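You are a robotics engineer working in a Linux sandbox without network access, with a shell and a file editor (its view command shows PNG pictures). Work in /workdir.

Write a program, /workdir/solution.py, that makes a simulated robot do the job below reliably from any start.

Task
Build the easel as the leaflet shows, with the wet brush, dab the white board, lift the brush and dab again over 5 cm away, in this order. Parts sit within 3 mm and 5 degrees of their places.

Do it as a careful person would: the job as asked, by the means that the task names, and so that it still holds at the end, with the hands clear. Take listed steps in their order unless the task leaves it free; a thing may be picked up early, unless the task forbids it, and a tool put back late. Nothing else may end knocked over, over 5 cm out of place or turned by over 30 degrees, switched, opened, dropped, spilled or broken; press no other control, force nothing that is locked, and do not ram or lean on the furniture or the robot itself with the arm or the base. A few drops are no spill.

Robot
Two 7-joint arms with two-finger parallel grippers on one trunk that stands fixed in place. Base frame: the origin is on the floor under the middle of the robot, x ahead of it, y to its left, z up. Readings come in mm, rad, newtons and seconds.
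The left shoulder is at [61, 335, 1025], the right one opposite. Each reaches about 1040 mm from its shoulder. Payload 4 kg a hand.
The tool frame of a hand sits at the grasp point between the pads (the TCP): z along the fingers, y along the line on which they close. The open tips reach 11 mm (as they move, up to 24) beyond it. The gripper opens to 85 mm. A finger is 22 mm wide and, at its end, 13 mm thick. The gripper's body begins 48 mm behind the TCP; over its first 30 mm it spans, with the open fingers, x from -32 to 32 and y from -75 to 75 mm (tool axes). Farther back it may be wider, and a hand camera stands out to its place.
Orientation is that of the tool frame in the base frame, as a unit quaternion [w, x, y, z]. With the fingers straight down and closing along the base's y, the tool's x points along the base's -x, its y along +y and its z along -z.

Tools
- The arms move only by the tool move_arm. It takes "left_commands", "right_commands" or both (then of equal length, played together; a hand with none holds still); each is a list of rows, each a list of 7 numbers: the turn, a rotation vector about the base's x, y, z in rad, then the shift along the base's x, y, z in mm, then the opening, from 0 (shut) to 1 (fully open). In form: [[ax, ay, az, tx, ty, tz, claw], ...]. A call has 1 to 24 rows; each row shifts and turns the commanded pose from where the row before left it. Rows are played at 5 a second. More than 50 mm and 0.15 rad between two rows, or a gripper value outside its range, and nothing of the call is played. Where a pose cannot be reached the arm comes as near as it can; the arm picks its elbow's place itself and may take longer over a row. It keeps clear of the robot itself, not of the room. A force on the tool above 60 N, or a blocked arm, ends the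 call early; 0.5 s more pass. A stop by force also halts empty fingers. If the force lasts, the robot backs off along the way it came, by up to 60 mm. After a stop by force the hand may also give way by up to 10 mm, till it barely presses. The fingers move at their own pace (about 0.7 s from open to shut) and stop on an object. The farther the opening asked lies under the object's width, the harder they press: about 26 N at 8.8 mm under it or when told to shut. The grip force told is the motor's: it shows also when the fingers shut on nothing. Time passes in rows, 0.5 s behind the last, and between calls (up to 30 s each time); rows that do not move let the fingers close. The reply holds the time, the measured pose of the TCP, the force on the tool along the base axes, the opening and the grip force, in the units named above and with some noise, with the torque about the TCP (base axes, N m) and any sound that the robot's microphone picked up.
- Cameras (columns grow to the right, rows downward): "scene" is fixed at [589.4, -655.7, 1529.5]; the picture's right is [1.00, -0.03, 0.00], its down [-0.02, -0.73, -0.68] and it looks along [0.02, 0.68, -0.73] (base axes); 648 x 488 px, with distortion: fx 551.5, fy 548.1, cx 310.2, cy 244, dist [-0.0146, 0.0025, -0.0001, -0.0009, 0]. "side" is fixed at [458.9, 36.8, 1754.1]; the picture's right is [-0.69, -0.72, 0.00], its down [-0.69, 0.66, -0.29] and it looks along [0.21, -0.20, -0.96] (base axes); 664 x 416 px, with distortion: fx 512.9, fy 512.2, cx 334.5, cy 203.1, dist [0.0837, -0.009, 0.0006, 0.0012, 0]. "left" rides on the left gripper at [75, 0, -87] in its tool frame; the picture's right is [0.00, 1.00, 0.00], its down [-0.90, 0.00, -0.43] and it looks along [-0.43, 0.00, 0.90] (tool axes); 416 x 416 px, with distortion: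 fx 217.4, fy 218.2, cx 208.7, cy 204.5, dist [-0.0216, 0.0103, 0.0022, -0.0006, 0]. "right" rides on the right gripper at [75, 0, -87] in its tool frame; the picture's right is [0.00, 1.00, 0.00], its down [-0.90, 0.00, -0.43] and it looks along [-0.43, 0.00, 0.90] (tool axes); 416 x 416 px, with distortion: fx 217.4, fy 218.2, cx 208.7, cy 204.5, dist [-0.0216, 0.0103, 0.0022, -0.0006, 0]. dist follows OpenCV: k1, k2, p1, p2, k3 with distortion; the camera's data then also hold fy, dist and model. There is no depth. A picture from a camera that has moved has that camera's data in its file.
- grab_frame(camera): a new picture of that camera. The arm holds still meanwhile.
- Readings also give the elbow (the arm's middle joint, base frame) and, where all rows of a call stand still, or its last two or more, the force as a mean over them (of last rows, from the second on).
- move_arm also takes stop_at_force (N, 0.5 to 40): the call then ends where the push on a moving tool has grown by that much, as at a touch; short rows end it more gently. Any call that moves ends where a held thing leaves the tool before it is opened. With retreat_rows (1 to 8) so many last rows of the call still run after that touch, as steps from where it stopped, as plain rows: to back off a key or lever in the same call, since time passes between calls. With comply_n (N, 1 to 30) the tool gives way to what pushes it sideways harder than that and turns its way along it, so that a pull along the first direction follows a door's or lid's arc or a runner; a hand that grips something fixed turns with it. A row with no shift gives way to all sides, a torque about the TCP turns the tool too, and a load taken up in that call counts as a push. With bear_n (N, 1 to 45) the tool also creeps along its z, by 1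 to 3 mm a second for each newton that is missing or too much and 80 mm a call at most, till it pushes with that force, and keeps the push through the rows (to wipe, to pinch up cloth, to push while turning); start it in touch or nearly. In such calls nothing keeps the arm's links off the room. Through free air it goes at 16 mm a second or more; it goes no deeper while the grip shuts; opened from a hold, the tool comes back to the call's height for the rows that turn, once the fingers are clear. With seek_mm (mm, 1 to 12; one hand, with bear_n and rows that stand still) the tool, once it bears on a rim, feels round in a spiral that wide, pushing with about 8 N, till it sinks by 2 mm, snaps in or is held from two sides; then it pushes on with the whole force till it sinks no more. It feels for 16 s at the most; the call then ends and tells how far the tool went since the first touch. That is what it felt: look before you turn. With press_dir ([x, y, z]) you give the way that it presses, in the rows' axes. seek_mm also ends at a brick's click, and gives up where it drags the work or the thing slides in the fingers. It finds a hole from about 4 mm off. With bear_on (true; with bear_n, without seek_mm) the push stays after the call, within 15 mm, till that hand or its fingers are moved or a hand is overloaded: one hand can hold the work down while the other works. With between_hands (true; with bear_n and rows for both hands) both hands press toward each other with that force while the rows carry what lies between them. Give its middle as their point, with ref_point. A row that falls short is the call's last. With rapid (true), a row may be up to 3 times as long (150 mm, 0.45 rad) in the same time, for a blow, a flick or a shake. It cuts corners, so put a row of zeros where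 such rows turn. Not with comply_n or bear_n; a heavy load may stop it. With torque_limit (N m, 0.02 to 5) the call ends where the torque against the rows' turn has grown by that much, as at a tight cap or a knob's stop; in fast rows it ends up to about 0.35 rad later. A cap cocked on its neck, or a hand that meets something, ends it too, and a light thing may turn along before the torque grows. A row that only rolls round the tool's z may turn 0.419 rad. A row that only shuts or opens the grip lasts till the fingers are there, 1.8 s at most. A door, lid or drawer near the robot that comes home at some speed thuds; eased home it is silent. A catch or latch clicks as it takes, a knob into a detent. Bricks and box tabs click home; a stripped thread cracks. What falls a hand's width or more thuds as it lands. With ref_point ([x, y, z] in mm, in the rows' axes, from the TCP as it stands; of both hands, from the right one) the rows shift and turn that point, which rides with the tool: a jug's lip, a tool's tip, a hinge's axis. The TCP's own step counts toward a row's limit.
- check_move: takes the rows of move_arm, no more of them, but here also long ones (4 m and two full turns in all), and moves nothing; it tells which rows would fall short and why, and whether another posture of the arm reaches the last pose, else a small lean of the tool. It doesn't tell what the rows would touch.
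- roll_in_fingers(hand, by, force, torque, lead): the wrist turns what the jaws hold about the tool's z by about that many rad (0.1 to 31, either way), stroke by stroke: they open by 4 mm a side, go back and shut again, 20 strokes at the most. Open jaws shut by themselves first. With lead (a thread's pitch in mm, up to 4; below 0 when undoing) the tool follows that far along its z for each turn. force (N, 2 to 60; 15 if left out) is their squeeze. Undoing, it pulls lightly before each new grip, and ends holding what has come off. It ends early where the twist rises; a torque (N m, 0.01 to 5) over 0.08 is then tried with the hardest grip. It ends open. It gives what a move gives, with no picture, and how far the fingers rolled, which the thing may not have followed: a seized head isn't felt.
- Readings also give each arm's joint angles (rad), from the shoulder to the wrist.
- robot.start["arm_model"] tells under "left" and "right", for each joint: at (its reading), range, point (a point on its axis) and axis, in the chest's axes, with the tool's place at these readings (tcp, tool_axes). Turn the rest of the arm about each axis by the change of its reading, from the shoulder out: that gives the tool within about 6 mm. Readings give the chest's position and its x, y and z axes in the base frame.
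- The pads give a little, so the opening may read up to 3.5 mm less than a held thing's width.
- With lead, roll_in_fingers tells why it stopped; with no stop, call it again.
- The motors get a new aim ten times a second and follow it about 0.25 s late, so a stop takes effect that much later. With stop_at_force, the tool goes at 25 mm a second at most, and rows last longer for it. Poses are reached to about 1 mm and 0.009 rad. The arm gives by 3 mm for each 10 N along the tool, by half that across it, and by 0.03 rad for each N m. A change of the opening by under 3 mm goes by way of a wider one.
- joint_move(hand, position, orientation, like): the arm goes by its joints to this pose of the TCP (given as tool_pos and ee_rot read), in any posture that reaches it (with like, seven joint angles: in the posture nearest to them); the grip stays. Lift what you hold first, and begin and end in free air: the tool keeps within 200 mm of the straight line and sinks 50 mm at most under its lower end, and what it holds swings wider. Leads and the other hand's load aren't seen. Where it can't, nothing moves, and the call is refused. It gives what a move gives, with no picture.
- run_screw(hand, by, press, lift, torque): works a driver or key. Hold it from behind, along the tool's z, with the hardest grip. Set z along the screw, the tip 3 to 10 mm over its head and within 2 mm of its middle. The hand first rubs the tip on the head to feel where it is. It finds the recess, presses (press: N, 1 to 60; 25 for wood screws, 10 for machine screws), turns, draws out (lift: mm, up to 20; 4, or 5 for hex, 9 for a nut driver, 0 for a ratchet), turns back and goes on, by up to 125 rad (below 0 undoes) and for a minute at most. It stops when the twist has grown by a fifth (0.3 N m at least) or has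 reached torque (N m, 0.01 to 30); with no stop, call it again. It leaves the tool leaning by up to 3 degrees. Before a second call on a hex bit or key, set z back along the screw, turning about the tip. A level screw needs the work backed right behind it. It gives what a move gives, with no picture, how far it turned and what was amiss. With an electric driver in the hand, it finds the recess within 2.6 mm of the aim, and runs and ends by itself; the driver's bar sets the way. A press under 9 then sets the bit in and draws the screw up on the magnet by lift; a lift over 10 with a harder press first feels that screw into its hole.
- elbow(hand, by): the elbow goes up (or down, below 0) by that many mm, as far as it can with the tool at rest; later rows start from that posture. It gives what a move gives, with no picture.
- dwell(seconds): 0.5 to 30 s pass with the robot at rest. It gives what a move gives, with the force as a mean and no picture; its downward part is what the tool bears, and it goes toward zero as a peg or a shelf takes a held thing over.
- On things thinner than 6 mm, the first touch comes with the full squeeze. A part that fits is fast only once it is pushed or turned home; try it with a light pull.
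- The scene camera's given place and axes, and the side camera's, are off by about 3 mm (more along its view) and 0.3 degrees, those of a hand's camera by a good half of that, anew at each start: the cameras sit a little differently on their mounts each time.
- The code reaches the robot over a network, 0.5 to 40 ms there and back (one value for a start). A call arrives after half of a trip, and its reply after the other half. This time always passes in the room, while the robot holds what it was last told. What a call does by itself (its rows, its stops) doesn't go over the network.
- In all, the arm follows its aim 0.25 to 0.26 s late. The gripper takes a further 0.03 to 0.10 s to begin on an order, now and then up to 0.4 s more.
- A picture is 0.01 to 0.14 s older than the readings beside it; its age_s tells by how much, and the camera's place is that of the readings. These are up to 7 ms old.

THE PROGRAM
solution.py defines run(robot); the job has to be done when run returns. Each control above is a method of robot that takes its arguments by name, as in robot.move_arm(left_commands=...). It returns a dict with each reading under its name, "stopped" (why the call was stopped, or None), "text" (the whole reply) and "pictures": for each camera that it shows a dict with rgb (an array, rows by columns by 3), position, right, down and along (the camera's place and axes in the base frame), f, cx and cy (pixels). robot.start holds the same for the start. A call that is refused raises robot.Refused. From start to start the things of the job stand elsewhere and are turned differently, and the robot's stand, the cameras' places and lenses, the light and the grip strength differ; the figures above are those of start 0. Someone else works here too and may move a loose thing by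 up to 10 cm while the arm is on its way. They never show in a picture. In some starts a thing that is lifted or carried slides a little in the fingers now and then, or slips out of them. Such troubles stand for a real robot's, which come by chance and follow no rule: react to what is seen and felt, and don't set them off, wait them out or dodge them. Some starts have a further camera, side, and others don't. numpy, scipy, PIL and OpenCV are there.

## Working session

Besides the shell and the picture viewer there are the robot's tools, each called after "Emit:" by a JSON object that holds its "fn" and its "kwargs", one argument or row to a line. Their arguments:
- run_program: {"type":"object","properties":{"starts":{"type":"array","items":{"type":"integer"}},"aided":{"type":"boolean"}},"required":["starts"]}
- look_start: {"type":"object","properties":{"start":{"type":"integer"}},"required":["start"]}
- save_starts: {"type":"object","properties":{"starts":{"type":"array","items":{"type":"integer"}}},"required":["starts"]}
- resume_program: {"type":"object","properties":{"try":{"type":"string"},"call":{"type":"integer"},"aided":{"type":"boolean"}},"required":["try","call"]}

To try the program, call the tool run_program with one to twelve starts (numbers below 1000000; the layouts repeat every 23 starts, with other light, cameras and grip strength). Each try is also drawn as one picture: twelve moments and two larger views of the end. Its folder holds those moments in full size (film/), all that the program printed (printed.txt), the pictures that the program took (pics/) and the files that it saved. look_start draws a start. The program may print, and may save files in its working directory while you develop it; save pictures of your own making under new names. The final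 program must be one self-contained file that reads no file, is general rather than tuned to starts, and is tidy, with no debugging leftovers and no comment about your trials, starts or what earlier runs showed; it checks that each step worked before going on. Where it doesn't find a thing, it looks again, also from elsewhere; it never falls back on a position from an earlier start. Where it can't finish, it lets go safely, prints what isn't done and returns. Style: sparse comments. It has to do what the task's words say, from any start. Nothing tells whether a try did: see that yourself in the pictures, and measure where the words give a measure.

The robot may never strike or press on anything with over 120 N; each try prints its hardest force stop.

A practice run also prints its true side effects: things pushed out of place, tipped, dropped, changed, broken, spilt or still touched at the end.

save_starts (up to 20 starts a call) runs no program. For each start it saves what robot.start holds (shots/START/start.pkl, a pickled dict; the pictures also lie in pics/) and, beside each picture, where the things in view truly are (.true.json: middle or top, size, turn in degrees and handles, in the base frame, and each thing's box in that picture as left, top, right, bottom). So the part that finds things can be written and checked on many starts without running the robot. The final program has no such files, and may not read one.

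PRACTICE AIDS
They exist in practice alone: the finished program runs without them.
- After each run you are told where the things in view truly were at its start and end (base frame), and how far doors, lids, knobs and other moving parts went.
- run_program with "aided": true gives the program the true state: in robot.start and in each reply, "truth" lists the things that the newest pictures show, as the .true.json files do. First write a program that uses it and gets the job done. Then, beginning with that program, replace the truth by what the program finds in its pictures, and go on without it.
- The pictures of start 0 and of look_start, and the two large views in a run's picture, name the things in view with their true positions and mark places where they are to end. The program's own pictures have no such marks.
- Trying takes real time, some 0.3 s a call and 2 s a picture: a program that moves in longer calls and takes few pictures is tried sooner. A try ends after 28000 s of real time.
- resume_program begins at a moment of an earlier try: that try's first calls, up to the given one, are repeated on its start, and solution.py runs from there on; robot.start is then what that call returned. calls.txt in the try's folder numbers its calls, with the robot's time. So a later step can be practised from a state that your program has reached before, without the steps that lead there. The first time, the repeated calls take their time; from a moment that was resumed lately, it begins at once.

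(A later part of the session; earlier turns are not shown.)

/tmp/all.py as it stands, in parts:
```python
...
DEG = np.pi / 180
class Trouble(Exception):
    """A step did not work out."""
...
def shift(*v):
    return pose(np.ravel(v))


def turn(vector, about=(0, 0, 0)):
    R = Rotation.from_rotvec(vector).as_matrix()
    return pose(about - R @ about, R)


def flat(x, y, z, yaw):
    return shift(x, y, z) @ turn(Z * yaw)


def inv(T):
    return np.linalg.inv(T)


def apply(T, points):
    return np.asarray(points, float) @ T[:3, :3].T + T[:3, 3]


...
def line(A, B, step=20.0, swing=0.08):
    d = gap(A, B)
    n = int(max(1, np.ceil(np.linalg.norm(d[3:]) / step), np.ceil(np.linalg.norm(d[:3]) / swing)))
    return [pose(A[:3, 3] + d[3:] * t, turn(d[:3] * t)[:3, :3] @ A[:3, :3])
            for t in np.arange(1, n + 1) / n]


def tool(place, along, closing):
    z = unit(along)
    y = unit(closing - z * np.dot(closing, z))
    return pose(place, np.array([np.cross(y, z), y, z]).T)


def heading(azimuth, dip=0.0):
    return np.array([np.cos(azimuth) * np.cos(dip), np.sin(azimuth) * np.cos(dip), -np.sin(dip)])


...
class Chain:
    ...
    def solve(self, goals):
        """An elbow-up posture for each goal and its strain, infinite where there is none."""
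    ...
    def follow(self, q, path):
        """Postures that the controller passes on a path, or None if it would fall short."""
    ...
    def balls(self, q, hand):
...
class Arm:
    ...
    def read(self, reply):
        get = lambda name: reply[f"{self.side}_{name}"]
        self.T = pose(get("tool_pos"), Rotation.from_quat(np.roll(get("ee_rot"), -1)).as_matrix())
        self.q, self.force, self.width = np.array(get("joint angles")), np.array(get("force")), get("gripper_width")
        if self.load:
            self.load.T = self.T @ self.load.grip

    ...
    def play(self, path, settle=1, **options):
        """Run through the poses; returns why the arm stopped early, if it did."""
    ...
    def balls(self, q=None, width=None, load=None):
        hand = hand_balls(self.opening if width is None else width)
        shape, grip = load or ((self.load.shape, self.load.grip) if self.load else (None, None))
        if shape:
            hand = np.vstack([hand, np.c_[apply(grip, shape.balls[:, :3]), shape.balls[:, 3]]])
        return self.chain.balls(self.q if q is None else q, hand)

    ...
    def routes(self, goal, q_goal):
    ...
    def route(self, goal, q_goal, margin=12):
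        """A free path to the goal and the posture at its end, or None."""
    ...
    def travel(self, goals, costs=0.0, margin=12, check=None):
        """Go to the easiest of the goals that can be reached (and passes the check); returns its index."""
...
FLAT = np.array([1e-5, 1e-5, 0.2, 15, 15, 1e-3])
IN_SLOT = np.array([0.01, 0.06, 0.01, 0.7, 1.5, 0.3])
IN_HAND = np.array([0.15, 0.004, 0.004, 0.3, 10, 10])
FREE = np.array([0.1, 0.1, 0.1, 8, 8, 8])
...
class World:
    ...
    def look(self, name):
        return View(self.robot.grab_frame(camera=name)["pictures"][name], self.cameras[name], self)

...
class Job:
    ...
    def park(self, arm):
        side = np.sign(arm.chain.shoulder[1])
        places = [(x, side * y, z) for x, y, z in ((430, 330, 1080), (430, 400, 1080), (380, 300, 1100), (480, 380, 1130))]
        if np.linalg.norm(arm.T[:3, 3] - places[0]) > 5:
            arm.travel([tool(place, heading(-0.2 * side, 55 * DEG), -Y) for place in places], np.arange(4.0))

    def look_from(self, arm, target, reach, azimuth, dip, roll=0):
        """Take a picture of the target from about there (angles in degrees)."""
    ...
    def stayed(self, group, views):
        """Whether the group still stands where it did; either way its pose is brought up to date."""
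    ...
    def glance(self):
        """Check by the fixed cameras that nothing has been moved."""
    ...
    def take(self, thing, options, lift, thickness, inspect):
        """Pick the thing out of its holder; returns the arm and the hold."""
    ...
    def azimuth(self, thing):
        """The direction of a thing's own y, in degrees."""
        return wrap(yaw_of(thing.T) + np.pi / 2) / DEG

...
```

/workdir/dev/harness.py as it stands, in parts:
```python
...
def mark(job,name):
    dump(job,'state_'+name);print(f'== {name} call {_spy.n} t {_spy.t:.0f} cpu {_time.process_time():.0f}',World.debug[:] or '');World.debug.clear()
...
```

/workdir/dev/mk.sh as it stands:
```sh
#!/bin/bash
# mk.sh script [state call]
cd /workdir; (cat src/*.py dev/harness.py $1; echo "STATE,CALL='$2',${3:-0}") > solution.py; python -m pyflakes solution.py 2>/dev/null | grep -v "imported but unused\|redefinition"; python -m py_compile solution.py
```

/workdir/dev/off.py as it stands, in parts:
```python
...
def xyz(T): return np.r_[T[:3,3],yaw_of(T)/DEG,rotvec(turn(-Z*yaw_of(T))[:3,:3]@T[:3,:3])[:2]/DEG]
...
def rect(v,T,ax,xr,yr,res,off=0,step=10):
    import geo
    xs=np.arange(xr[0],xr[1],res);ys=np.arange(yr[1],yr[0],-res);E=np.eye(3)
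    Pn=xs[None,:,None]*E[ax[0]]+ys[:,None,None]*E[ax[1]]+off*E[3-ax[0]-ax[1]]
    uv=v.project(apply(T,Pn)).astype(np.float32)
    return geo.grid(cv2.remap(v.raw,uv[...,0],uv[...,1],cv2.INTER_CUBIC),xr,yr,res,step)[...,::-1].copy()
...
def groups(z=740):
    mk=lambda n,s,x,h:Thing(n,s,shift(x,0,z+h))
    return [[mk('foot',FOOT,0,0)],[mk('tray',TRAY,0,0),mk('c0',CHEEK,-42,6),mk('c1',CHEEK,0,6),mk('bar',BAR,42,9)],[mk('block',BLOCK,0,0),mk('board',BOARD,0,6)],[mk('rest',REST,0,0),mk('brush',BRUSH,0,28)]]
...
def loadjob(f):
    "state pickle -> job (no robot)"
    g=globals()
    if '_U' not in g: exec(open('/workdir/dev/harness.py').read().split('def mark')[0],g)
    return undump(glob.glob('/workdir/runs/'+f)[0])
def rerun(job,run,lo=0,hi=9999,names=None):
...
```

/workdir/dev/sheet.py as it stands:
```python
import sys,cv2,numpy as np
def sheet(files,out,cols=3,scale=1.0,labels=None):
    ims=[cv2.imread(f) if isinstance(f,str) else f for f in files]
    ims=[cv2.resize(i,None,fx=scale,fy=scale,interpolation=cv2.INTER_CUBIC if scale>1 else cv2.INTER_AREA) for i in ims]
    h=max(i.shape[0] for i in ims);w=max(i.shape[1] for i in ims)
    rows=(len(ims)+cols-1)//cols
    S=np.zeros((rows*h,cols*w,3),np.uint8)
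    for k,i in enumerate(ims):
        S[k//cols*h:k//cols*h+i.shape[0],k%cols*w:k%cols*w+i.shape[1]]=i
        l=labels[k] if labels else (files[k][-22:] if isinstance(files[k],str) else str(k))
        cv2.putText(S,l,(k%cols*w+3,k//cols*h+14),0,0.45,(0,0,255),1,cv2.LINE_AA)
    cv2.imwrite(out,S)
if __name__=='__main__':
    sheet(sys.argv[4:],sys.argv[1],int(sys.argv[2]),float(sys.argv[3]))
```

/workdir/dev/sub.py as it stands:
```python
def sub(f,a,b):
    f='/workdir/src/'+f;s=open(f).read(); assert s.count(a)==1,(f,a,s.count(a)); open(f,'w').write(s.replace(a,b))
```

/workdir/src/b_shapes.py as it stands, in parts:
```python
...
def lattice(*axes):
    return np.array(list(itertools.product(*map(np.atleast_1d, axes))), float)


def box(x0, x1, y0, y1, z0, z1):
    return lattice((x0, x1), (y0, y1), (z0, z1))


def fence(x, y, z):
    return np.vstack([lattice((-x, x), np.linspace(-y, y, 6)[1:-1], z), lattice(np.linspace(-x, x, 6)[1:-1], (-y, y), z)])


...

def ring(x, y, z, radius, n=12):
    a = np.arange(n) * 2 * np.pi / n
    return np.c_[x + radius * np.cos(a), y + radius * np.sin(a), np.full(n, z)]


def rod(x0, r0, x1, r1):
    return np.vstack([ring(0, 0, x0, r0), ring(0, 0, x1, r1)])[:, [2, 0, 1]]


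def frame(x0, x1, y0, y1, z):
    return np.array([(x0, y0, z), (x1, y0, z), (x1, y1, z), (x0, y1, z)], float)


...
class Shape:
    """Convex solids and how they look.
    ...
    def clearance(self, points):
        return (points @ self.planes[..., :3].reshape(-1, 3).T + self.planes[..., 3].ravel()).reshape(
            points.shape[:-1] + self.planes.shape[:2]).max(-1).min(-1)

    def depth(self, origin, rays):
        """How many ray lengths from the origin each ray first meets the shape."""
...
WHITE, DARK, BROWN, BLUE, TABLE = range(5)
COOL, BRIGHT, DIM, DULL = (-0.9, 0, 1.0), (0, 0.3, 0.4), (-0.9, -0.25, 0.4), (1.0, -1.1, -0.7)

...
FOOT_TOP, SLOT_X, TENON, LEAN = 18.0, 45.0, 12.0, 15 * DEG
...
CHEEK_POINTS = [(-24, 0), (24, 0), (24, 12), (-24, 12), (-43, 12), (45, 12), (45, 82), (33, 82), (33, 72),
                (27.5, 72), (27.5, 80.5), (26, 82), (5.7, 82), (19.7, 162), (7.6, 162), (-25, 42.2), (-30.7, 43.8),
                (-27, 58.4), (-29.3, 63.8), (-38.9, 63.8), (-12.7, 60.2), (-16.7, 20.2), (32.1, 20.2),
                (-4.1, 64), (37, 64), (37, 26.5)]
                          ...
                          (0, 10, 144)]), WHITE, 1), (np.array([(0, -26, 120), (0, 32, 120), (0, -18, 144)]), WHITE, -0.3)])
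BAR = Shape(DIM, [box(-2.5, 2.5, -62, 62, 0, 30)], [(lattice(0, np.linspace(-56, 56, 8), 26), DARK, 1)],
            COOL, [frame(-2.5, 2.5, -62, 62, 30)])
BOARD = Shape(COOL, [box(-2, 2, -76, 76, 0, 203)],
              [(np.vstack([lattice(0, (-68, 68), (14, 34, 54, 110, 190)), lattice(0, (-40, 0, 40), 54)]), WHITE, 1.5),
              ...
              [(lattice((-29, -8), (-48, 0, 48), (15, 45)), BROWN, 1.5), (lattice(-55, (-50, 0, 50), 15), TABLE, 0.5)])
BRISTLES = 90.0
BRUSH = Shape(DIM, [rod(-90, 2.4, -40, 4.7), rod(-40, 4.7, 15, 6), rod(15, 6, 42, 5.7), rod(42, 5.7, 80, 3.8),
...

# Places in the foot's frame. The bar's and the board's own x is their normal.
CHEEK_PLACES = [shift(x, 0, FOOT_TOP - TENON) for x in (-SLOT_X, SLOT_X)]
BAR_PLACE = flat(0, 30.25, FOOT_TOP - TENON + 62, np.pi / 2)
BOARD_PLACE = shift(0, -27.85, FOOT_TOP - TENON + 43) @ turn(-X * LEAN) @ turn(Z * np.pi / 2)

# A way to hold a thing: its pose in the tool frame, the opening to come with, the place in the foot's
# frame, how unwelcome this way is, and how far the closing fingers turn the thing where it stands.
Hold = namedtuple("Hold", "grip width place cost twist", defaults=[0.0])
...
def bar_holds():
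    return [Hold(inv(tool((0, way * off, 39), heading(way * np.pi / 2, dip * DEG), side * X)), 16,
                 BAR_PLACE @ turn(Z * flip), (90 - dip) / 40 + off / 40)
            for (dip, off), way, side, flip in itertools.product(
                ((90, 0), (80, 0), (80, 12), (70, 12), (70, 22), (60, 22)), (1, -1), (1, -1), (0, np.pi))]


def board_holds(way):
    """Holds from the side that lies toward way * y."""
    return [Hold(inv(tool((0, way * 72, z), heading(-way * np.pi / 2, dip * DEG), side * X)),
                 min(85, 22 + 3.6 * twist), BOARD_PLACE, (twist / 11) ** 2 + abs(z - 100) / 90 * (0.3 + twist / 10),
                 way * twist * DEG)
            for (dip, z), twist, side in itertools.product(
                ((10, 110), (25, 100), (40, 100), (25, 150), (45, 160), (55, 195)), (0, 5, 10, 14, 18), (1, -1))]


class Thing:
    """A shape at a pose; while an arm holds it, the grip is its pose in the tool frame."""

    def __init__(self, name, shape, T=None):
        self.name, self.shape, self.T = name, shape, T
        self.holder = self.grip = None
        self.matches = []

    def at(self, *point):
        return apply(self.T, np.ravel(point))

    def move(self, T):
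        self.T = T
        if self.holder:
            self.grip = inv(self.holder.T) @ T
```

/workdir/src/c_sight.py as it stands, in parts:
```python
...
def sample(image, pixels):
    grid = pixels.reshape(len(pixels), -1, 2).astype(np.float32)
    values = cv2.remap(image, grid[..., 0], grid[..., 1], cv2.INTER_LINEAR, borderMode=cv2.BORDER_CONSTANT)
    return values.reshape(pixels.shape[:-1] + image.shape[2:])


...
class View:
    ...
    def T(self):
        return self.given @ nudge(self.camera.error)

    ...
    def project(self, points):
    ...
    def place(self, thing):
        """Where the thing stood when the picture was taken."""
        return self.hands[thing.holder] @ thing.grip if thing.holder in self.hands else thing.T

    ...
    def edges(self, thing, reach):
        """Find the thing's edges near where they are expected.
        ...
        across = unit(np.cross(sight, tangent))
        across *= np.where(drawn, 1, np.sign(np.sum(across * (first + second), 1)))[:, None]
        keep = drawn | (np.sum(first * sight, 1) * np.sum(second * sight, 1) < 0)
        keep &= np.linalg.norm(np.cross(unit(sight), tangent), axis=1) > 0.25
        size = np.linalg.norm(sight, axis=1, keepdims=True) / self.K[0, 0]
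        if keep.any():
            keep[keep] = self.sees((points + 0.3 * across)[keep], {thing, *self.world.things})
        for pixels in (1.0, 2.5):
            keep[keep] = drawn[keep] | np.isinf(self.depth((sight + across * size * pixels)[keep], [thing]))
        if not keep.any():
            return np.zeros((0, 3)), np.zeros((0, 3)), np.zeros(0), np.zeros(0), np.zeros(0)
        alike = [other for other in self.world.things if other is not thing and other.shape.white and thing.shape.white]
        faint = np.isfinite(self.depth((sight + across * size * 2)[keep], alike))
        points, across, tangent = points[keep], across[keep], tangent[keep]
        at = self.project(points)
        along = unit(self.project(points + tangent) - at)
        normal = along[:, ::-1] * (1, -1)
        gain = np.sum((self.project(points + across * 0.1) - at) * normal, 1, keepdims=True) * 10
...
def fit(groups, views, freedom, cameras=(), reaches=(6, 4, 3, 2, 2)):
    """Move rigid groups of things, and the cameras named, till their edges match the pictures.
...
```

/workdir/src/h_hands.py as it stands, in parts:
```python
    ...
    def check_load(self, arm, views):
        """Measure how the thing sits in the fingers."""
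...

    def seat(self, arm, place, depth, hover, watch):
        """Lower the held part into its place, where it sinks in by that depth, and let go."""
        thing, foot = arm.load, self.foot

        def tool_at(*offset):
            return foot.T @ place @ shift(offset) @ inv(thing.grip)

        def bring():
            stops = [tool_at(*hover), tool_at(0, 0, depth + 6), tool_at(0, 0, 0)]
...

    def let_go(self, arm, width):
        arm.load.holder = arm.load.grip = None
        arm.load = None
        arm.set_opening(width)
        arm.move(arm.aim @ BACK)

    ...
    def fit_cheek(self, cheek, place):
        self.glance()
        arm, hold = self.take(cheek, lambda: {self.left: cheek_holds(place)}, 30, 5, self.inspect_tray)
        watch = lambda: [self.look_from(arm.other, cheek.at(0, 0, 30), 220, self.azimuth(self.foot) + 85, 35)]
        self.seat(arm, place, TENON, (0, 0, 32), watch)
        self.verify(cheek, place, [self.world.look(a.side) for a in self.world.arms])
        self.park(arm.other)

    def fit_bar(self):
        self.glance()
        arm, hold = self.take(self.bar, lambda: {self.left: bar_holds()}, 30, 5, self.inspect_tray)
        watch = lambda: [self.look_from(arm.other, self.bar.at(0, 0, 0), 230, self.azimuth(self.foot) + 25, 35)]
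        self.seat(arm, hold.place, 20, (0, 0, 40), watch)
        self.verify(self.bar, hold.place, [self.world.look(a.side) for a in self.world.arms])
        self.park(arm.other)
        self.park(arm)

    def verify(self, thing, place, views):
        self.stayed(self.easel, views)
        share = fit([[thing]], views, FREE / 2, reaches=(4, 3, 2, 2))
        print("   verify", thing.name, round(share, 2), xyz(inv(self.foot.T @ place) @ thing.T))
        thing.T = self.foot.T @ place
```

```bash
cd /workdir; sed -i 's/(1.0, -1.1, -0.7)/(1.2, -1.2, -0.9)/' src/b_shapes.py; cat > /tmp/t.py <<'E'
exec(open('/workdir/dev/off.py').read())
job=loadjob('020*/state_cheek1.pkl');w=job.world
V,log=rerun(job,'020',26,52)
g=job.groups[1]
g[0].T=flat(656.3,261.8,w.table,-87*DEG);T0=g[1].T=g[0].T@shift(42,-.7,9)
for v in V:
    if v.name in('left',):
        for y in(-30,30):
            p=apply(g[1].T,[(x,y,30) for x in np.arange(-7,7.1,1)]);print(v.i,(sample(v.rgb,v.project(p))*100).round().astype(int).T)
        p,_,o,s,_=v.edges(g[1],2.5);q=apply(inv(g[1].T),p);print(np.c_[q,o,s][::9].T)
E
python /tmp/t.py | head -60
```

```text
29 [[24 19 19 25 34 40 42 43 48 56 68 79 83 83 83]
 [22 18 19 27 37 44 46 46 49 55 66 77 82 82 82]
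 [23 19 23 34 48 57 58 57 57 59 68 79 83 82 82]]
29 [[21 21 22 26 32 36 38 41 51 66 81 90 92 93 94]
 [19 20 22 28 35 40 41 42 51 64 79 89 92 93 94]
 [20 22 26 34 44 51 51 50 55 66 80 89 92 93 93]]
[[ -0.     2.5    2.5    2.5    2.5   -2.5   -2.5   -2.5   -2.5   -2.5   -2.5    2.5    2.5    2.5    2.5    2.5 ]
 [-62.   -36.29  -9.07  18.15  45.37  54.44  27.22   0.   -27.22 -54.44  62.   -62.    39.32  12.1  -15.12 -42.34]
 [ 30.    30.    30.    30.    30.    30.    30.    30.    30.    30.    10.5    7.5   30.    30.    30.    30.  ]
 [  0.53  -1.26  -1.32  -1.49  -1.62   1.11   1.06   0.92   1.06   0.85   0.27   0.16  -0.51  -0.68  -0.62  -0.53]
 [  0.49   0.38   0.41   0.19   0.29   0.44   0.49   0.7    0.7    0.83   1.     1.     1.     1.     1.     1.  ]]
35 [[39 29 25 34 35 37 39 39 40 46 52 53 54 55 58]
 [34 26 22 32 35 39 43 44 45 49 51 49 48 49 52]
 [33 25 22 35 40 49 56 58 59 60 57 50 47 48 51]]
35 [[52 41 28 31 35 37 38 38 40 44 53 57 58 61 64]
 [46 37 27 32 36 41 44 44 44 45 49 51 51 54 58]
 [43 37 29 36 42 51 57 58 56 53 51 49 47 50 54]]
[[ -0.     2.5    2.5    2.5    2.5   -2.5   -2.5   -2.5   -2.5   -2.5   -2.5    2.5    2.5    2.5    2.5 ]
 [-62.   -36.29  -9.07  18.15  45.37  54.44  27.22   0.   -27.22 -54.44 -62.    42.34  15.12 -12.1  -39.32]
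 [ 30.    30.    30.    30.    30.    30.    30.    30.    30.    30.    10.5   30.    30.    30.    30.  ]
 [ -1.21   0.38   0.04   0.67  -0.02  -0.08  -0.45  -0.2   -0.21  -0.39   0.73  -0.04  -0.47  -0.08   0.07]
 [  0.17   0.64   0.5    0.79   0.52   0.51   0.39   0.36   0.45   0.51   0.59   0.48   0.73   0.36   0.49]]
39 [[38 33 33 38 42 45 46 48 50 54 57 60 62 64 65]
 [36 33 34 39 44 47 48 48 50 51 53 55 56 58 59]
 [38 37 40 48 54 57 57 55 54 53 53 53 54 55 56]]
39 [[38 37 37 39 41 43 45 48 52 57 60 63 65 68 68]
 [33 33 35 39 42 45 46 47 50 53 55 56 58 60 61]
 [32 34 38 45 50 53 54 54 54 55 55 55 56 58 58]]
[[ -0.     2.5    2.5    2.5    2.5   -2.5   -2.5   -2.5   -2.5   -2.5   -2.5    2.5    2.5    2.5    2.5 ]
 [-62.   -36.29  -9.07  18.15  45.37  54.44  27.22   0.   -27.22 -54.44  62.    42.34  15.12 -12.1  -39.32]
 [ 30.    30.    30.    30.    30.    30.    30.    30.    30.    30.    10.5   30.    30.    30.    30.  ]
 [  0.87  -0.6   -0.67  -0.61  -0.64   1.08   1.19   1.2    1.33   1.06   0.81  -0.43  -0.44  -0.18  -0.47]
 [  0.28   0.55   0.79   0.54   0.67   0.65   0.52   0.79   0.55   0.74   1.     0.72   0.56   0.34   0.43]]
50 [[17 19 24 31 38 44 47 49 51 55 59 64 69 75 80]
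 [16 20 25 33 41 48 50 51 51 54 57 60 66 72 77]
 [18 23 30 41 51 59 61 59 58 58 58 60 64 71 76]]
50 [[22 23 26 31 36 40 43 47 51 57 62 68 74 80 86]
 [20 22 26 32 38 42 45 47 51 55 59 64 70 78 84]
 [22 25 31 39 46 51 53 54 55 57 59 63 68 75 81]]
[[ -0.     2.5    2.5    2.5    2.5   -2.5   -2.5   -2.5   -2.5   -2.5   -2.5    2.5    2.5    2.5    2.5    2.5 ]
 [-62.   -36.29  -9.07  18.15  45.37  54.44  27.22   0.   -27.22 -54.44  62.   -62.    39.32  12.1  -15.12 -42.34]
 [ 30.    30.    30.    30.    30.    30.    30.    30.    30.    30.    10.5    7.5   30.    30.    30.    30.  ]
 [ -0.35  -0.66  -0.59  -0.62  -0.72   1.21   1.14   1.08   0.94   1.07   0.37  -0.48   1.07  -0.38  -0.53  -0.48]
 [  0.21   0.44   0.52   0.35   0.54   0.7    0.47   0.53   0.63   0.58   1.     1.     1.     0.92   1.     0.75]]
```

```bash
cd /workdir; python - <<'E'
import sys;sys.path.insert(0,'dev')
from sub import sub
sub('c_sight.py','''            keep[keep] = drawn[keep] | np.isinf(self.depth((sight + across * size * pixels)[keep], [thing]))
''','''            outside = np.isinf(self.depth((sight + across * size * pixels)[keep], [thing]))
            keep[keep] = (outside != drawn[keep]) | drawn.all()
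''')
sub('b_shapes.py','COOL, [frame(-2.5, 2.5, -62, 62, 30)])','(0, 0.6, 0.8), [frame(-2.5, 2.5, -62, 62, 30)])')
E
cat > /tmp/t.py <<'E'
exec(open('/workdir/dev/off.py').read())
job=loadjob('020*/state_cheek1.pkl');w=job.world
V,log=rerun(job,'020',26,52)
g=job.groups[1]
P0=flat(656.3,261.8,w.table,-87*DEG)
for v in V:
    g[0].T=P0;T0=g[1].T=g[0].T@shift(42,0,9)
    s=fit([g],[v],FLAT);print(v.name,round(s,2),xyz(inv(P0)@g[0].T),round(fit([[g[1]]],[v],IN_SLOT),2),xyz(inv(T0)@g[1].T))
E
python /tmp/t.py | head -60; cat > /tmp/x.py <<'E'
def go(job):
    job.glance()
    arm, hold = job.take(job.bar, lambda: {job.left: bar_holds()}, 30, 5, job.inspect_tray)
    mark(job,'barheld')
    arm.move(shift(0,0,230)@arm.aim);arm.move(shift(-60,-160,0)@arm.aim)
    for az in (70,100):
        job.look_from(job.right, job.bar.at(0,0,10), 170, az, 20)
    job.world.look('left');mark(job,'barseen')
    for k in (0,1): job.look_from(job.right, job.cheeks[1].at(0,0,70), 190, job.azimuth(job.foot)+90, 20+15*k)
E
dev/mk.sh /tmp/x.py '020*/state_cheek1.pkl' 102
```

```text
scene 0.93 [-1.16 -1.13 -0.    0.52 -0.   -0.  ] 0.99 [-1.16 -0.3   0.01  0.57  0.03 -0.58]
side 0.52 [ 0.03 -2.03  0.    0.61  0.    0.  ] 0.44 [-0.01 -1.46  0.    0.8  -0.01  0.8 ]
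left 0.94 [-0.87 -1.19 -0.    0.17 -0.    0.  ] 0.98 [-0.76 -1.12 -0.03  0.1  -0.2  -0.15]
scene 0.95 [-1.26 -1.85  0.    0.22  0.   -0.  ] 0.99 [-1.22 -1.32  0.01  0.12  0.09 -1.  ]
side 0.52 [ 0.15 -2.12  0.    0.7   0.    0.  ] 0.45 [ 0.11 -1.48  0.    0.87 -0.01  0.75]
left 0.71 [-0.05 -0.88  0.   -0.   -0.    0.  ] 0.72 [-0.11 -1.04  0.    0.01 -0.02  0.2 ]
scene 0.88 [-1.7  -1.71  0.    0.21  0.   -0.  ] 0.96 [-1.64 -1.15  0.01  0.02  0.05 -1.08]
side 0.46 [ 0.32 -3.14 -0.    1.24  0.    0.  ] 0.17 [ 0.33 -2.23  0.    1.26 -0.    0.16]
left 0.63 [-1.38 -1.53  0.    0.04  0.    0.  ] 0.65 [-1.39 -1.54 -0.    0.14 -0.01  0.5 ]
right 0.67 [-0.76 -3.06 -0.    0.25 -0.   -0.  ] 0.66 [-0.82 -2.97 -0.    0.3  -0.07  0.14]
left 0.86 [-1.17 -0.5  -0.   -0.05 -0.   -0.  ] 0.84 [-1.1  -0.3  -0.01 -0.16 -0.09 -0.17]
```

Emit:
{"fn": "resume_program", "kwargs": {
  "try": "020_start16",
  "call": 102,
  "aided": true
}}

```text
start 16: the program ran to its end; ended at 237 s after 22 calls; force stops 0; side effects: easel bar is still touched; picture: runs/021_start16/film.png
truly, at the start (base frame, mm): easel foot middle [641.0, 61.0, 752.0], turned -105.0 degrees; easel cheek middle [655.0, 303.0, 827.0], turned -87.0 degrees; easel cheek middle [657.0, 261.0, 827.0], turned -87.0 degrees; cross bar middle [658.0, 219.0, 764.0], turned 3.0 degrees; white board middle [831.0, -15.0, 848.0], turned -56.0 degrees; wet brush middle [604.0, -136.0, 768.0], turned -100.0 degrees; brush rest middle [604.0, -136.0, 755.0], turned -100.0 degrees; easel parts holder middle [656.0, 261.0, 749.0], turned -87.0 degrees; grey joint bracket middle [625.0, -350.0, 756.0], turned -90.0 degrees; mini canvas middle [650.0, 485.0, 748.0], turned -85.0 degrees; mixing slab middle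 [745.0, -145.0, 746.0], turned -90.0 degrees
truly, at the end (base frame, mm): easel foot middle [641.0, 61.0, 752.0], turned -105.0 degrees; easel cheek middle [653.0, 104.0, 828.0], turned -105.0 degrees; easel cheek middle [630.0, 17.0, 828.0], turned -105.0 degrees; cross bar middle [597.0, 59.0, 1024.0], turned 3.0 degrees; white board middle [831.0, -15.0, 848.0], turned -56.0 degrees; wet brush middle [604.0, -136.0, 768.0], turned -100.0 degrees; brush rest middle [604.0, -136.0, 755.0], turned -100.0 degrees; mixing slab middle [745.0, -145.0, 746.0], turned -90.0 degrees; white board holder middle [831.0, -15.0, 765.0], turned -56.0 degrees; grey joint bracket middle [625.0, -350.0, 756.0], turned -90.0 degrees; blue servo middle [735.0, -365.0, 760.0], turned -90.0 degrees; grey joint bracket middle [625.0, -435.0, 756.0], turned -90.0 degrees; easel parts holder middle [656.0, 259.0, 749.0], turned -87.0 degrees; long link middle [844.0, -365.0, 790.0], turned -90.0 degrees; blue servo middle [735.0, -455.0, 760.0], turned -90.0 degrees; long link middle [886.0, -365.0, 790.0], turned -90.0 degrees
   slot cross bar 1.0 [-0.13  0.15 -0.02 -0.    0.01  0.31]
   stayed parts tray 0.72 [ 69. 181.  96.  96.] [ 0.61 -0.1  -0.    1.17]
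   hold cross bar left 4 0.0 0.0 [-0.05  0.89 -0.29  1.18  0.09  1.07 -0.23]
   slot cross bar 0.55 [-0.83 -0.32  0.06  0.1  -0.07  1.95]
   stayed parts tray 0.5 [ 59. 136.  29.  50.] [ 0.24  0.27  0.   -0.31]
   approach None [-0.2   0.42 -0.64 -0.22  0.05 -0.38] [0.5 0.5 0.5]
   width 5.0 [-0.9  0.4 -0.3]
   lifted None 5.0 [ 0.2 -0.1  0.5]
== barheld call 113 t 220 cpu 3 [np.float64(0.88), np.float64(0.69), np.float64(0.88), np.float64(0.93), (0.6, 0.5), (0.47, 0.21), (0.46, 0.18)]
== barseen call 120 t 232 cpu 4 
== end call 124 t 237 cpu 5
```

```bash
cd /workdir; cat > /tmp/t.py <<'E'
exec(open('/workdir/dev/off.py').read())
job=loadjob('021*/state_barheld.pkl');w=job.world
V,log=rerun(job,'021',12,52)
print([(v.i,v.name) for v in V])
b=job.bar;T0=b.grip
print(fit([[b]],V[:3],IN_HAND),xyz(inv(T0)@b.grip),b.matches)
ims=[rect(v,v.place(b),(1,2),(-68,68),(-6,38),.1,off=2.5*np.sign(apply(inv(v.place(b)),v.T[:3,3])[0]),step=5) for v in V[:2]]
cv2.imwrite('out/a.png',np.vstack(ims))
c=job.cheeks[1];print(fit([job.easel],V[3:],FLAT),fit([[c]],V[3:],FREE/4),xyz(inv(job.foot.T@CHEEK_PLACES[1])@c.T))
ims=[]
for v in V[3:]:
    im=rect(v,c.T,(1,2),(-50,52),(8,168),.16,off=2.5)
    for y,z in CHEEK_POINTS: cv2.circle(im,(int((y+50)/.16),int((168-z)/.16)),2,(0,160,0),-1)
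    ims.append(im)
cv2.imwrite('out/b.png',np.hstack(ims))
E
python /tmp/t.py
```

```text
[(15, 'right'), (17, 'right'), (18, 'left'), (20, 'right'), (22, 'right')]
0.6825779761013843 [ 0.3  -1.5   0.27 -0.19  0.85  0.07] [(90.63497742265463, np.float64(122.0)), (87.82253734022379, np.float64(128.0)), (20.172676282624405, np.float64(41.0))]
0.7319316493307991 0.5521274765411742 [ 0.77  0.57  0.88  0.04  0.2  -0.39]
```

View /workdir/out/a.png

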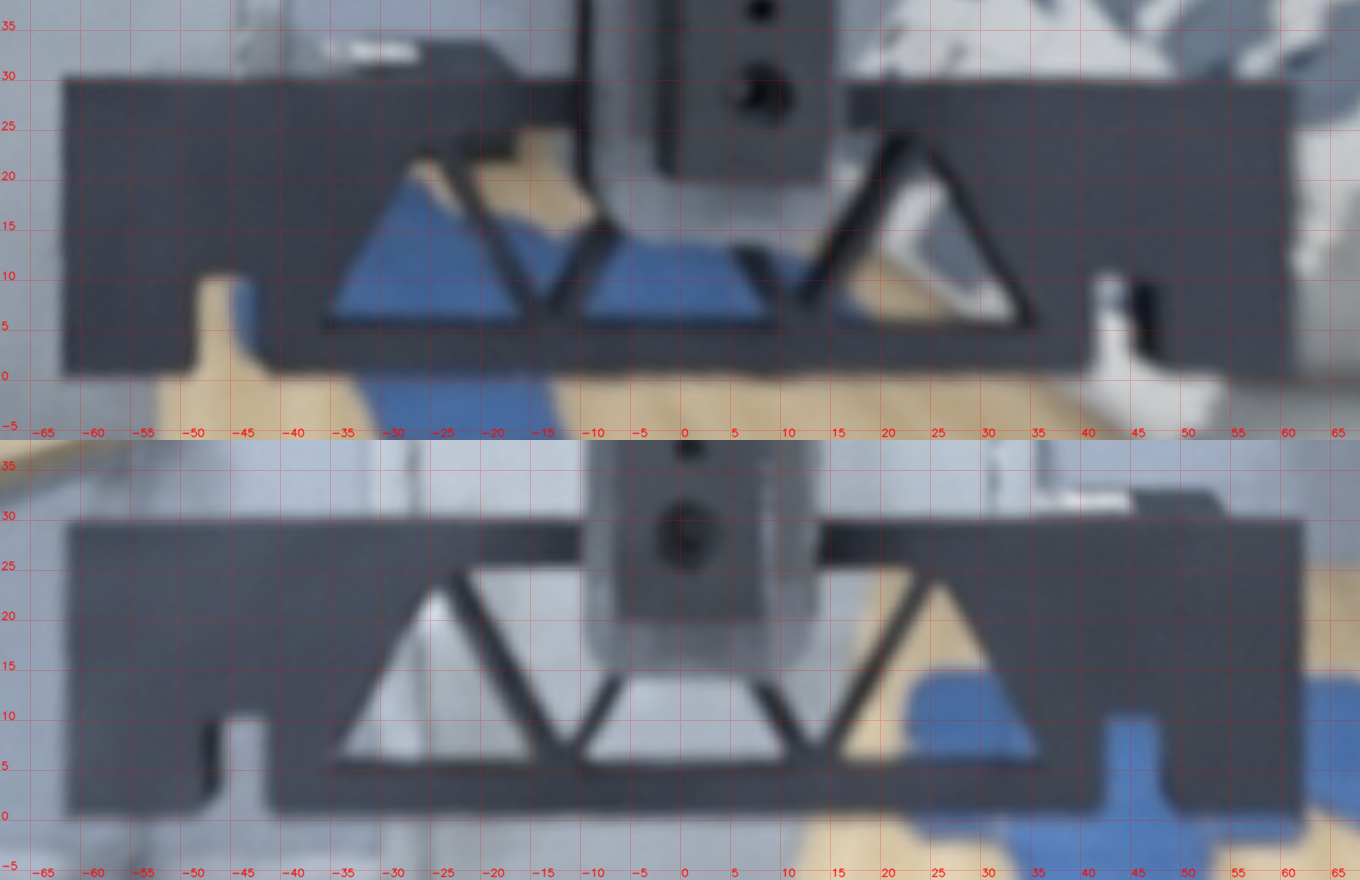

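View /workdir/out/b.png

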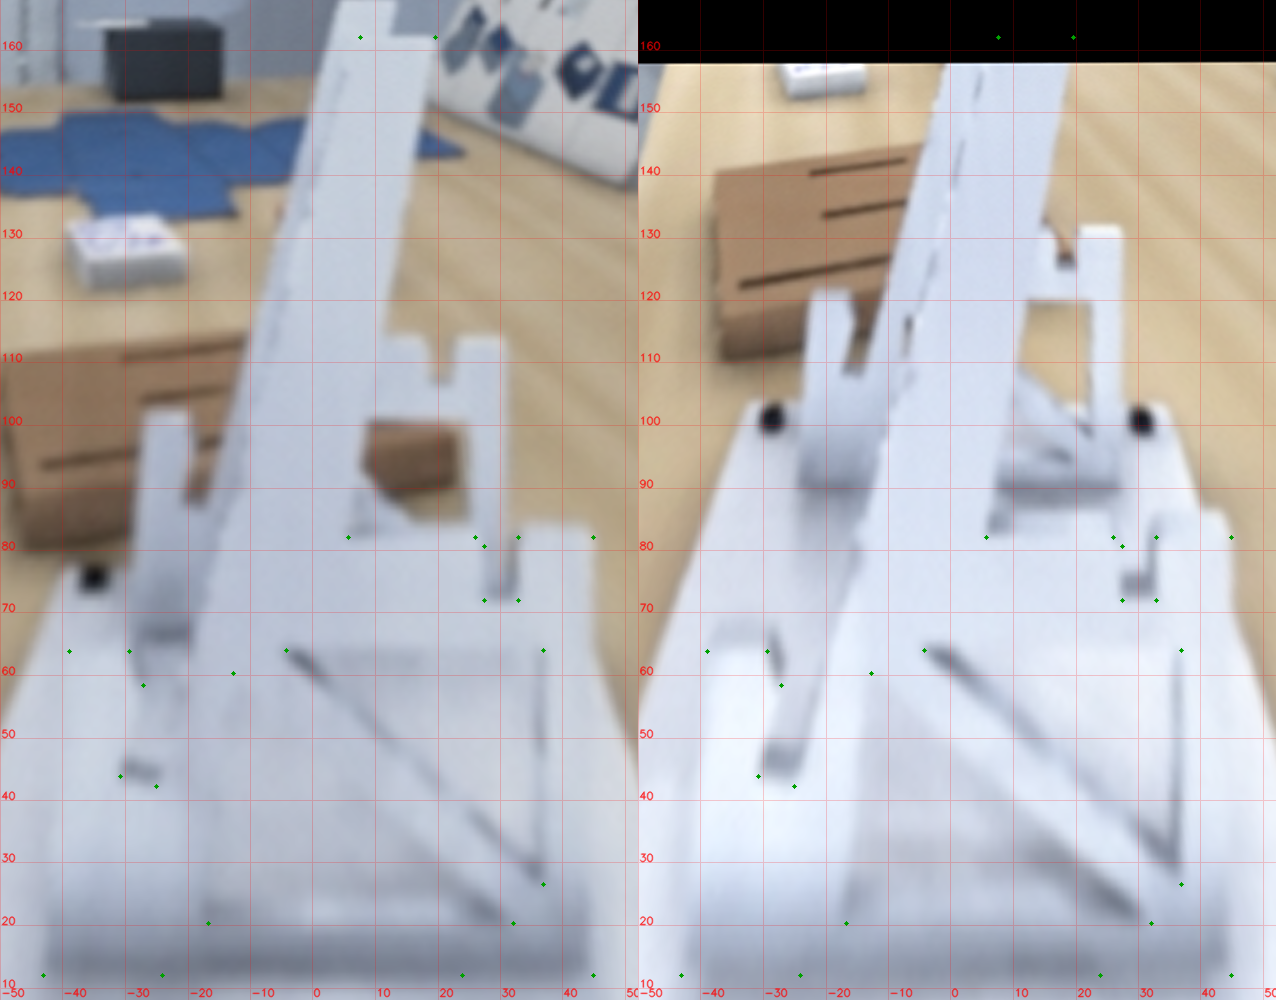

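```bash
cd /workdir; python - <<'E'
import sys;sys.path.insert(0,'dev')
from sub import sub
s=open('src/b_shapes.py').read()
a=s.index('BAR = Shape(');b=s.index('BOARD = Shape(')
s=s[:a]+'''BAR = Shape(DIM, [box(-2.5, 2.5, -62, 62, 10, 30)]
            + [box(-2.5, 2.5, a, b, 0, 10) for a, b in ((-62, -48), (-42, 42), (48, 62))],
            [(lattice(0, np.linspace(-56, 56, 8), 26), DARK, 1)], (0, 0.6, 0.8), [frame(-2.5, 2.5, -62, 62, 30)])
'''+s[b:]
a=s.index('BRISTLES = 90.0');b=s.index('# Places in the foot')
s=s[:a]+'''TIP = 90.0
BRUSH = Shape(DIM, [rod(-90, 2.4, -40, 4.7), rod(-40, 4.7, 15, 6), rod(15, 6, 42, 5.7), rod(42, 5.7, 80, 3.8),
                    rod(80, 3.8, TIP, 1)],
              [(lattice(0, np.arange(-72, 40, 12), 0), DARK, 1), (lattice(0, (70, 76, 82), 0), BLUE, 0.5),
               (lattice((-13, 13), (-72, -20, 20, 76), 0), DARK, -0.7), (lattice((-13, 13), 76, 0), BLUE, -0.5)])
REST = Shape(DULL, [box(-22, 22, -50, 50, 0, 6)]
             + [box(x - 4, x + 4, y - 4, y + 4, 6, 30) for x in (-11.5, 11.5) for y in (-42, 42)],
             [(lattice((-16, 16), (-42, -14, 14, 42), 6), BROWN, 0.7), (fence(36, 62, 0), TABLE, 0.3)])

'''+s[b:]
a=s.index('def ring(');b=s.index('def frame(')
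s=s[:a]+'''def rod(y0, r0, y1, r1):
    return np.array([(r * np.cos(a), y, r * np.sin(a)) for y, r in ((y0, r0), (y1, r1)) for a in np.arange(12) * np.pi / 6])


'''+s[b:]
a=s.index('def board_holds(');b=s.index('class Thing')
s=s[:a]+'''def board_holds(place):
    """Holds on the edge that lies toward the board's own +y."""
    return [Hold(inv(tool((0, 79, z), heading(-np.pi / 2, dip * DEG), side * X)), min(85, 22 + 3.6 * abs(twist)), place,
                 (twist / 11) ** 2 + abs(z - 100) / 90 * (0.3 + abs(twist) / 10), twist * DEG)
            for (dip, z), twist, side in itertools.product(
                ((10, 110), (25, 100), (40, 100), (25, 150), (45, 160), (55, 195)), (0, 5, -5, 10, -10, 14, -14, 18, -18), (1, -1))]


def dab_pose(across, off, azimuth, dip):
    """The brush in the foot's frame, with its tip that far off the board's face."""
    spot = apply(BOARD_PLACE, (-2 - off, across, DAB_HEIGHT))
    return shift(spot) @ turn(Z * azimuth * DEG) @ turn(-X * dip * DEG) @ shift(-Y * TIP)


def brush_holds():
    return [Hold(inv(tool((0, -8, 7), heading(np.pi / 2, dip * DEG), side * X)), 30, dab_pose(0, 20, azimuth, 10),
                 abs(dip - 70) / 40 + abs(azimuth) / 60 + (side > 0))
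            for dip, side, azimuth in lattice((90, 75, 60), (1, -1), (0, 25, -25))]


'''+s[b:]
s=s.replace("# A way to hold a thing","BRUSH_PLACE = shift(Z * 28)\nDAB_HEIGHT = 100.0\n\n# A way to hold a thing").replace("turn(Z * np.pi / 2)\n\nBRUSH_PLACE","turn(Z * np.pi / 2)\nBRUSH_PLACE")
open('src/b_shapes.py','w').write(s)

s=open('src/h_hands.py').read()
a=s.index('    def seat(');b=s.index('    def let_go(')
s=s[:a]+'''    def seat(self, arm, group, place, watch, depth, hover, force, lead=0.0):
        """Lower the held thing into its place on the first of the group, where it sinks in by that depth."""
        thing, base = arm.load, group[0]

        def tool_at(*offset):
            return base.T @ place @ shift(offset) @ inv(thing.grip)

        def bring():
            stops = [tool_at(*hover), tool_at(0, 0, depth + 6), tool_at(0, 0, 0)]
            arm.travel(stops[:1], margin=8, check=lambda i, q: arm.chain.follow(q, stops[1:]) is not None)

        bring()
        views = watch()
        for x, y in [(0, 0)] * 3 + [(1.4, 0), (-1.4, 0), (0, 1.4), (0, -1.4), (0, 0)]:
            views = [*(views or [self.world.look(arm.other.side)]), self.world.look(arm.side)]
            if not self.stayed(group, views):
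                self.park(arm.other)
                bring()
                views = watch()
                continue
            self.check_load(arm, views)
            views = None
            arm.play(line(arm.aim, tool_at(x + lead, y, depth + 10)) + [tool_at(x + lead, y, depth + 5)])
            print("   above", xyz(inv(base.T @ place) @ thing.T))
            stopped = arm.move(tool_at(x, y, -3), step=2, stop_at_force=force)
            height = apply(inv(base.T @ place), thing.T[:3, 3])[2]
            print("   down", bool(stopped), xyz(inv(base.T @ place) @ thing.T), arm.force)
            if height < depth / 2:
                break
            arm.move(tool_at(*hover))
        else:
            raise Trouble(f"the {thing.name} does not go into its place")
        if force > 8:
            stopped = arm.move(shift(-thing.T[:3, 2] * 8) @ arm.aim, step=1, stop_at_force=14)
            print("   home", bool(stopped), xyz(inv(base.T @ place) @ thing.T), arm.force)
        self.let_go(arm, 26 if thing is self.brush else 16)
        thing.T = base.T @ place
        group.append(thing)

'''+s[b:]
s=s.replace("self.seat(arm, place, TENON, (0, 0, 32), watch)","self.seat(arm, self.easel, place, watch, TENON, (0, 0, 32), 9)").replace("self.seat(arm, hold.place, 20, (0, 0, 40), watch)","self.seat(arm, self.easel, hold.place, watch, 20, (0, 0, 40), 9)")
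a=s.index('    def verify(')
s=s[:a]+'''    def inspect(self, thing, target, reach, dip):
        """A picture from the arm on the thing's side."""
        arm = self.left if thing.T[1, 3] > 0 else self.right
        toward = thing.T[:3, 3] - arm.chain.shoulder
        view = self.look_from(arm, thing.at(target), reach, np.arctan2(toward[1], toward[0]) / DEG, dip)
        self.park(arm)
        return [view]

    def fit_board(self):
        board = self.board

        def options():
            if board.T[:2, 1] @ board.T[:2, 3] > 0:
                board.T = board.T @ turn(Z * np.pi)
            return {self.left: board_holds(BOARD_PLACE), self.right: board_holds(BOARD_PLACE @ turn(Z * np.pi))}

        self.glance()
        arm, hold = self.take(board, options, 60, 4, lambda: self.inspect(board, (0, 0, 90), 320, 45))
        aside = 35 * np.sign(arm.chain.shoulder[1])
        back = np.sign(hold.place[1, 0])
        watch = lambda: [self.look_from(arm.other, board.at(0, 0, 80), 290, self.azimuth(self.foot) + aside, 35)]
        self.seat(arm, self.easel, hold.place, watch, 21, (-12 * back, 0, 36), 4, lead=-1.5 * back)
        self.verify(board, hold.place, [self.world.look(a.side) for a in self.world.arms])
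        self.park(arm.other)
        self.park(arm)

'''+s[a:]
open('src/h_hands.py','w').write(s)
E
sed -i 's/carry(G\[3\],P(T\[.wet brush.\]\[0\],740))/carry(G[3],P(T["wet brush"][0],740,-90))/' dev/off.py
cat > /tmp/x.py <<'E'
def go(job):
    for t in job.groups[3]: t.T=t.T@turn(-Z*np.pi/2)
    job.bar.T=job.tray.T@shift(42,0,9)
    job.fit_bar();mark(job,'bar')
    job.fit_board();mark(job,'board')
E
dev/mk.sh /tmp/x.py '020*/state_cheek1.pkl' 102
```

```text
(no output)
```

Emit:
{"fn": "resume_program", "kwargs": {
  "try": "020_start16",
  "call": 102,
  "aided": true
}}

```text
start 16: the program ran to its end; ended at 221 s after 12 calls; force stops 0; side effects: easel bar is still touched; picture: runs/022_start16/film.png
truly, at the start (base frame, mm): easel foot middle [641.0, 61.0, 752.0], turned -105.0 degrees; easel cheek middle [655.0, 303.0, 827.0], turned -87.0 degrees; easel cheek middle [657.0, 261.0, 827.0], turned -87.0 degrees; cross bar middle [658.0, 219.0, 764.0], turned 3.0 degrees; white board middle [831.0, -15.0, 848.0], turned -56.0 degrees; wet brush middle [604.0, -136.0, 768.0], turned -100.0 degrees; brush rest middle [604.0, -136.0, 755.0], turned -100.0 degrees; easel parts holder middle [656.0, 261.0, 749.0], turned -87.0 degrees; grey joint bracket middle [625.0, -350.0, 756.0], turned -90.0 degrees; mini canvas middle [650.0, 485.0, 748.0], turned -85.0 degrees; mixing slab middle [745.0, -145.0, 746.0], turned -90.0 degrees
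truly, at the end (base frame, mm): easel foot middle [641.0, 61.0, 752.0], turned -105.0 degrees; easel cheek middle [653.0, 104.0, 828.0], turned -105.0 degrees; easel cheek middle [630.0, 17.0, 828.0], turned -105.0 degrees; cross bar middle [659.0, 218.0, 794.0], turned 3.0 degrees; white board middle [831.0, -15.0, 848.0], turned -56.0 degrees; wet brush middle [604.0, -136.0, 768.0], turned -100.0 degrees; easel parts holder middle [656.0, 260.0, 749.0], turned -87.0 degrees; mini canvas middle [650.0, 485.0, 748.0], turned -85.0 degrees; paint set middle [760.0, 475.0, 749.0], turned -94.0 degrees; white board holder middle [831.0, -15.0, 765.0], turned -56.0 degrees; brush rest middle [604.0, -136.0, 755.0], turned -100.0 degrees; grey joint bracket middle [625.0, -350.0, 756.0], turned -90.0 degrees; mixing slab middle [745.0, -145.0, 746.0], turned -90.0 degrees; grey joint bracket middle [625.0, -435.0, 756.0], turned -90.0 degrees; leaflet middle [1071.0, 187.0, 873.0], turned -87.0 degrees; blue servo middle [735.0, -365.0, 760.0], turned -90.0 degrees
   slot cross bar 0.99 [-0.1   0.01 -0.05 -0.12 -0.2   0.27]
   stayed parts tray 0.96 [168. 181. 101. 102.] [-3.68 -0.38 -0.    0.85]
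   hold cross bar left 4 0.0 0.0 [ 0.1   0.89 -0.19  1.13  0.16  1.15 -0.33]
   slot cross bar 0.55 [ 1.48  0.46  0.08  0.12 -0.02 -3.89]
   stayed parts tray 0.61 [103. 148.  51.  92.] [ 1.08  0.57  0.   -0.01]
   approach None [-2.51  0.46 -0.59 -0.03 -0.21  0.04] [ 0.4 -0.4  0.3]
   width 4.9 [-0.2  0.7  0.8]
   lifted None 4.9 [ 0.8  1.2 -0.4]
Traceback (most recent call last):
  File "solution.py", line 1294, in run
    go(job)
    ~~^^^^^
  File "solution.py", line 1301, in go
    job.fit_bar();mark(job,'bar')
    ~~~~~~~~~~~^^
  File "solution.py", line 1210, in fit_bar
    self.seat(arm, self.easel, hold.place, watch, 20, (0, 0, 40), 9)
    ~~~~~~~~~^^^^^^^^^^^^^^^^^^^^^^^^^^^^^^^^^^^^^^^^^^^^^^^^^^^^^^^
  File "solution.py", line 1154, in seat
    bring()
    ~~~~~^^
  File "solution.py", line 1152, in bring
    arm.travel(stops[:1], margin=8, check=lambda i, q: arm.chain.follow(q, stops[1:]) is not None)
    ~~~~~~~~~~^^^^^^^^^^^^^^^^^^^^^^^^^^^^^^^^^^^^^^^^^^^^^^^^^^^^^^^^^^^^^^^^^^^^^^^^^^^^^^^^^^^^
  File "solution.py", line 729, in travel
    raise NoWay(f"the {self.side} arm finds no way")
<run_path>.NoWay: the left arm finds no way
== end call 114 t 221 cpu 4 [np.float64(0.85), np.float64(0.44), np.float64(0.9), np.float64(0.93)]
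```

```bash
cd /workdir; cat > /tmp/t.py <<'E'
exec(open('/workdir/dev/off.py').read())
job=loadjob('022*/state_end.pkl');w=job.world;a=job.left;b=job.bar
place=bar_holds()[4].place
for h in (40,26,0):
    goal=job.foot.T@place@shift(0,0,h)@inv(b.grip)
    q,s=a.chain.solve([goal]);c,r=a.balls(q[0]);d=w.clearance(c,(b,))-r;k=d.argmin()
    print(h,s,q,a.clearance(q),k,len(d),apply(inv(job.foot.T),c[k]))
goal=job.foot.T@place@shift(0,0,40)@inv(b.grip);q,s=a.chain.solve([goal])
print(a.q,a.clearance(a.q),a.route(goal,q[0],8) is not None)
for p in a.routes(goal,q[0]):
    Q=a.chain.follow(a.q,p);print(len(p),None if Q is None else a.clearance(Q).round())
E
python /tmp/t.py
```

```text
40 [0.05] [[ 0.43  1.02 -0.    0.7   0.    1.42 -1.74]] [10.1] 57 147 [ 36.29  27.75 138.  ]
26 [0.03] [[ 0.43  1.03 -0.    0.73  0.    1.39 -1.74]] [3.] 82 147 [-40.5   27.75  94.  ]
0 [0.01] [[ 0.43  1.05 -0.    0.77  0.    1.33 -1.74]] [-3.] 53 147 [45.37 27.75 78.  ]
[ 0.04  0.92 -0.22  1.18  0.12  1.04 -0.27] 17.845972153106118 False
11 [ 23.  13.   4.   6.  -2.  -4. -11.  -6.  -5.  -0.  10.]
14 [ 17.  21.  21.  14.  11.   7.   0.  -5.  -5. -10.  -8.   5.  10.  10.]
18 [36. 36. 45. 87. 68. 58. 46. 34. 23. 13. -1. -3. -1.  3. -0.  5.  5. 10.]
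18 [34. 31. 45. 85. 59. 55. 51. 39. 32. 22. 17. 13.  8.  5.  4.  6. -4. 10.]
20 [32. 29. 49. 70. 87. 78. 71. 62. 55. 47. 43. 37. 34. 33. 34. 38. 37. 12. -5. 10.]
24 [ 33.  30.  42.  61.  83.  90. 220. 219. 219. 218.  66.  65.  65.  65.  65.  65.  66.  66.  67.  43.  21.   2.  -5.  10.]
26 [ 31.  38.  63.  77.  88.  93. 195. 220. 219. 219. 219. 218. 218. 218. 218. 218. 219. 219. 219. 220. 107.  74.  44.  15.  -5.  10.]
28 [ 32.  31.  52.  82.  89. 207. 238. 257. 270. 282. 287. 299. 299. 299. 299. 299. 299. 299. 290. 276. 261. 269. 240.  57.  31.   6.  -4.  10.]
33 [ 30.  45.  73.  79.  90. 101. 198. 224. 249. 274. 300. 300. 300. 300. 300. 300. 300. 300. 300. 284. 266. 248. 232. 235. 237. 237. 216. 100.  71.  42.  15.  -5.  10.]
```

```bash
cd /workdir; python - <<'E'
import sys;sys.path.insert(0,'dev')
from sub import sub
f='h_hands.py'
sub(f,'''        def tool_at(*offset):
            return base.T @ place @ shift(offset) @ inv(thing.grip)
''','''        def tool_at(x, y, height):
            return base.T @ shift(x, y, 0) @ place @ shift(Z * height) @ inv(thing.grip)
''')
sub(f,'arm.play(line(arm.aim, tool_at(x + lead, y, depth + 10)) + [tool_at(x + lead, y, depth + 5)])','arm.play(line(arm.aim, tool_at(x, y + lead, depth + 10)) + [tool_at(x, y + lead, depth + 5)])')
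sub(f,'watch, 20, (0, 0, 40), 9)','watch, 20, (0, 12, 40), 9)')
sub(f,'''        back = np.sign(hold.place[1, 0])
''','')
sub(f,'(-12 * back, 0, 36), 4, lead=-1.5 * back)','(0, -14, 40), 4, lead=-1.5)')
E
cat > /tmp/x.py <<'E'
def go(job):
    arm=job.left;place=bar_holds()[4].place
    job.take=lambda *a:(arm,bar_holds()[4]);g=job.glance;job.glance=lambda:0
    job.fit_bar();del job.take,job.glance;mark(job,'bar')
    job.fit_board();mark(job,'board')
E
dev/mk.sh /tmp/x.py '022*/state_end.pkl' 114
```

```text
(no output)
```

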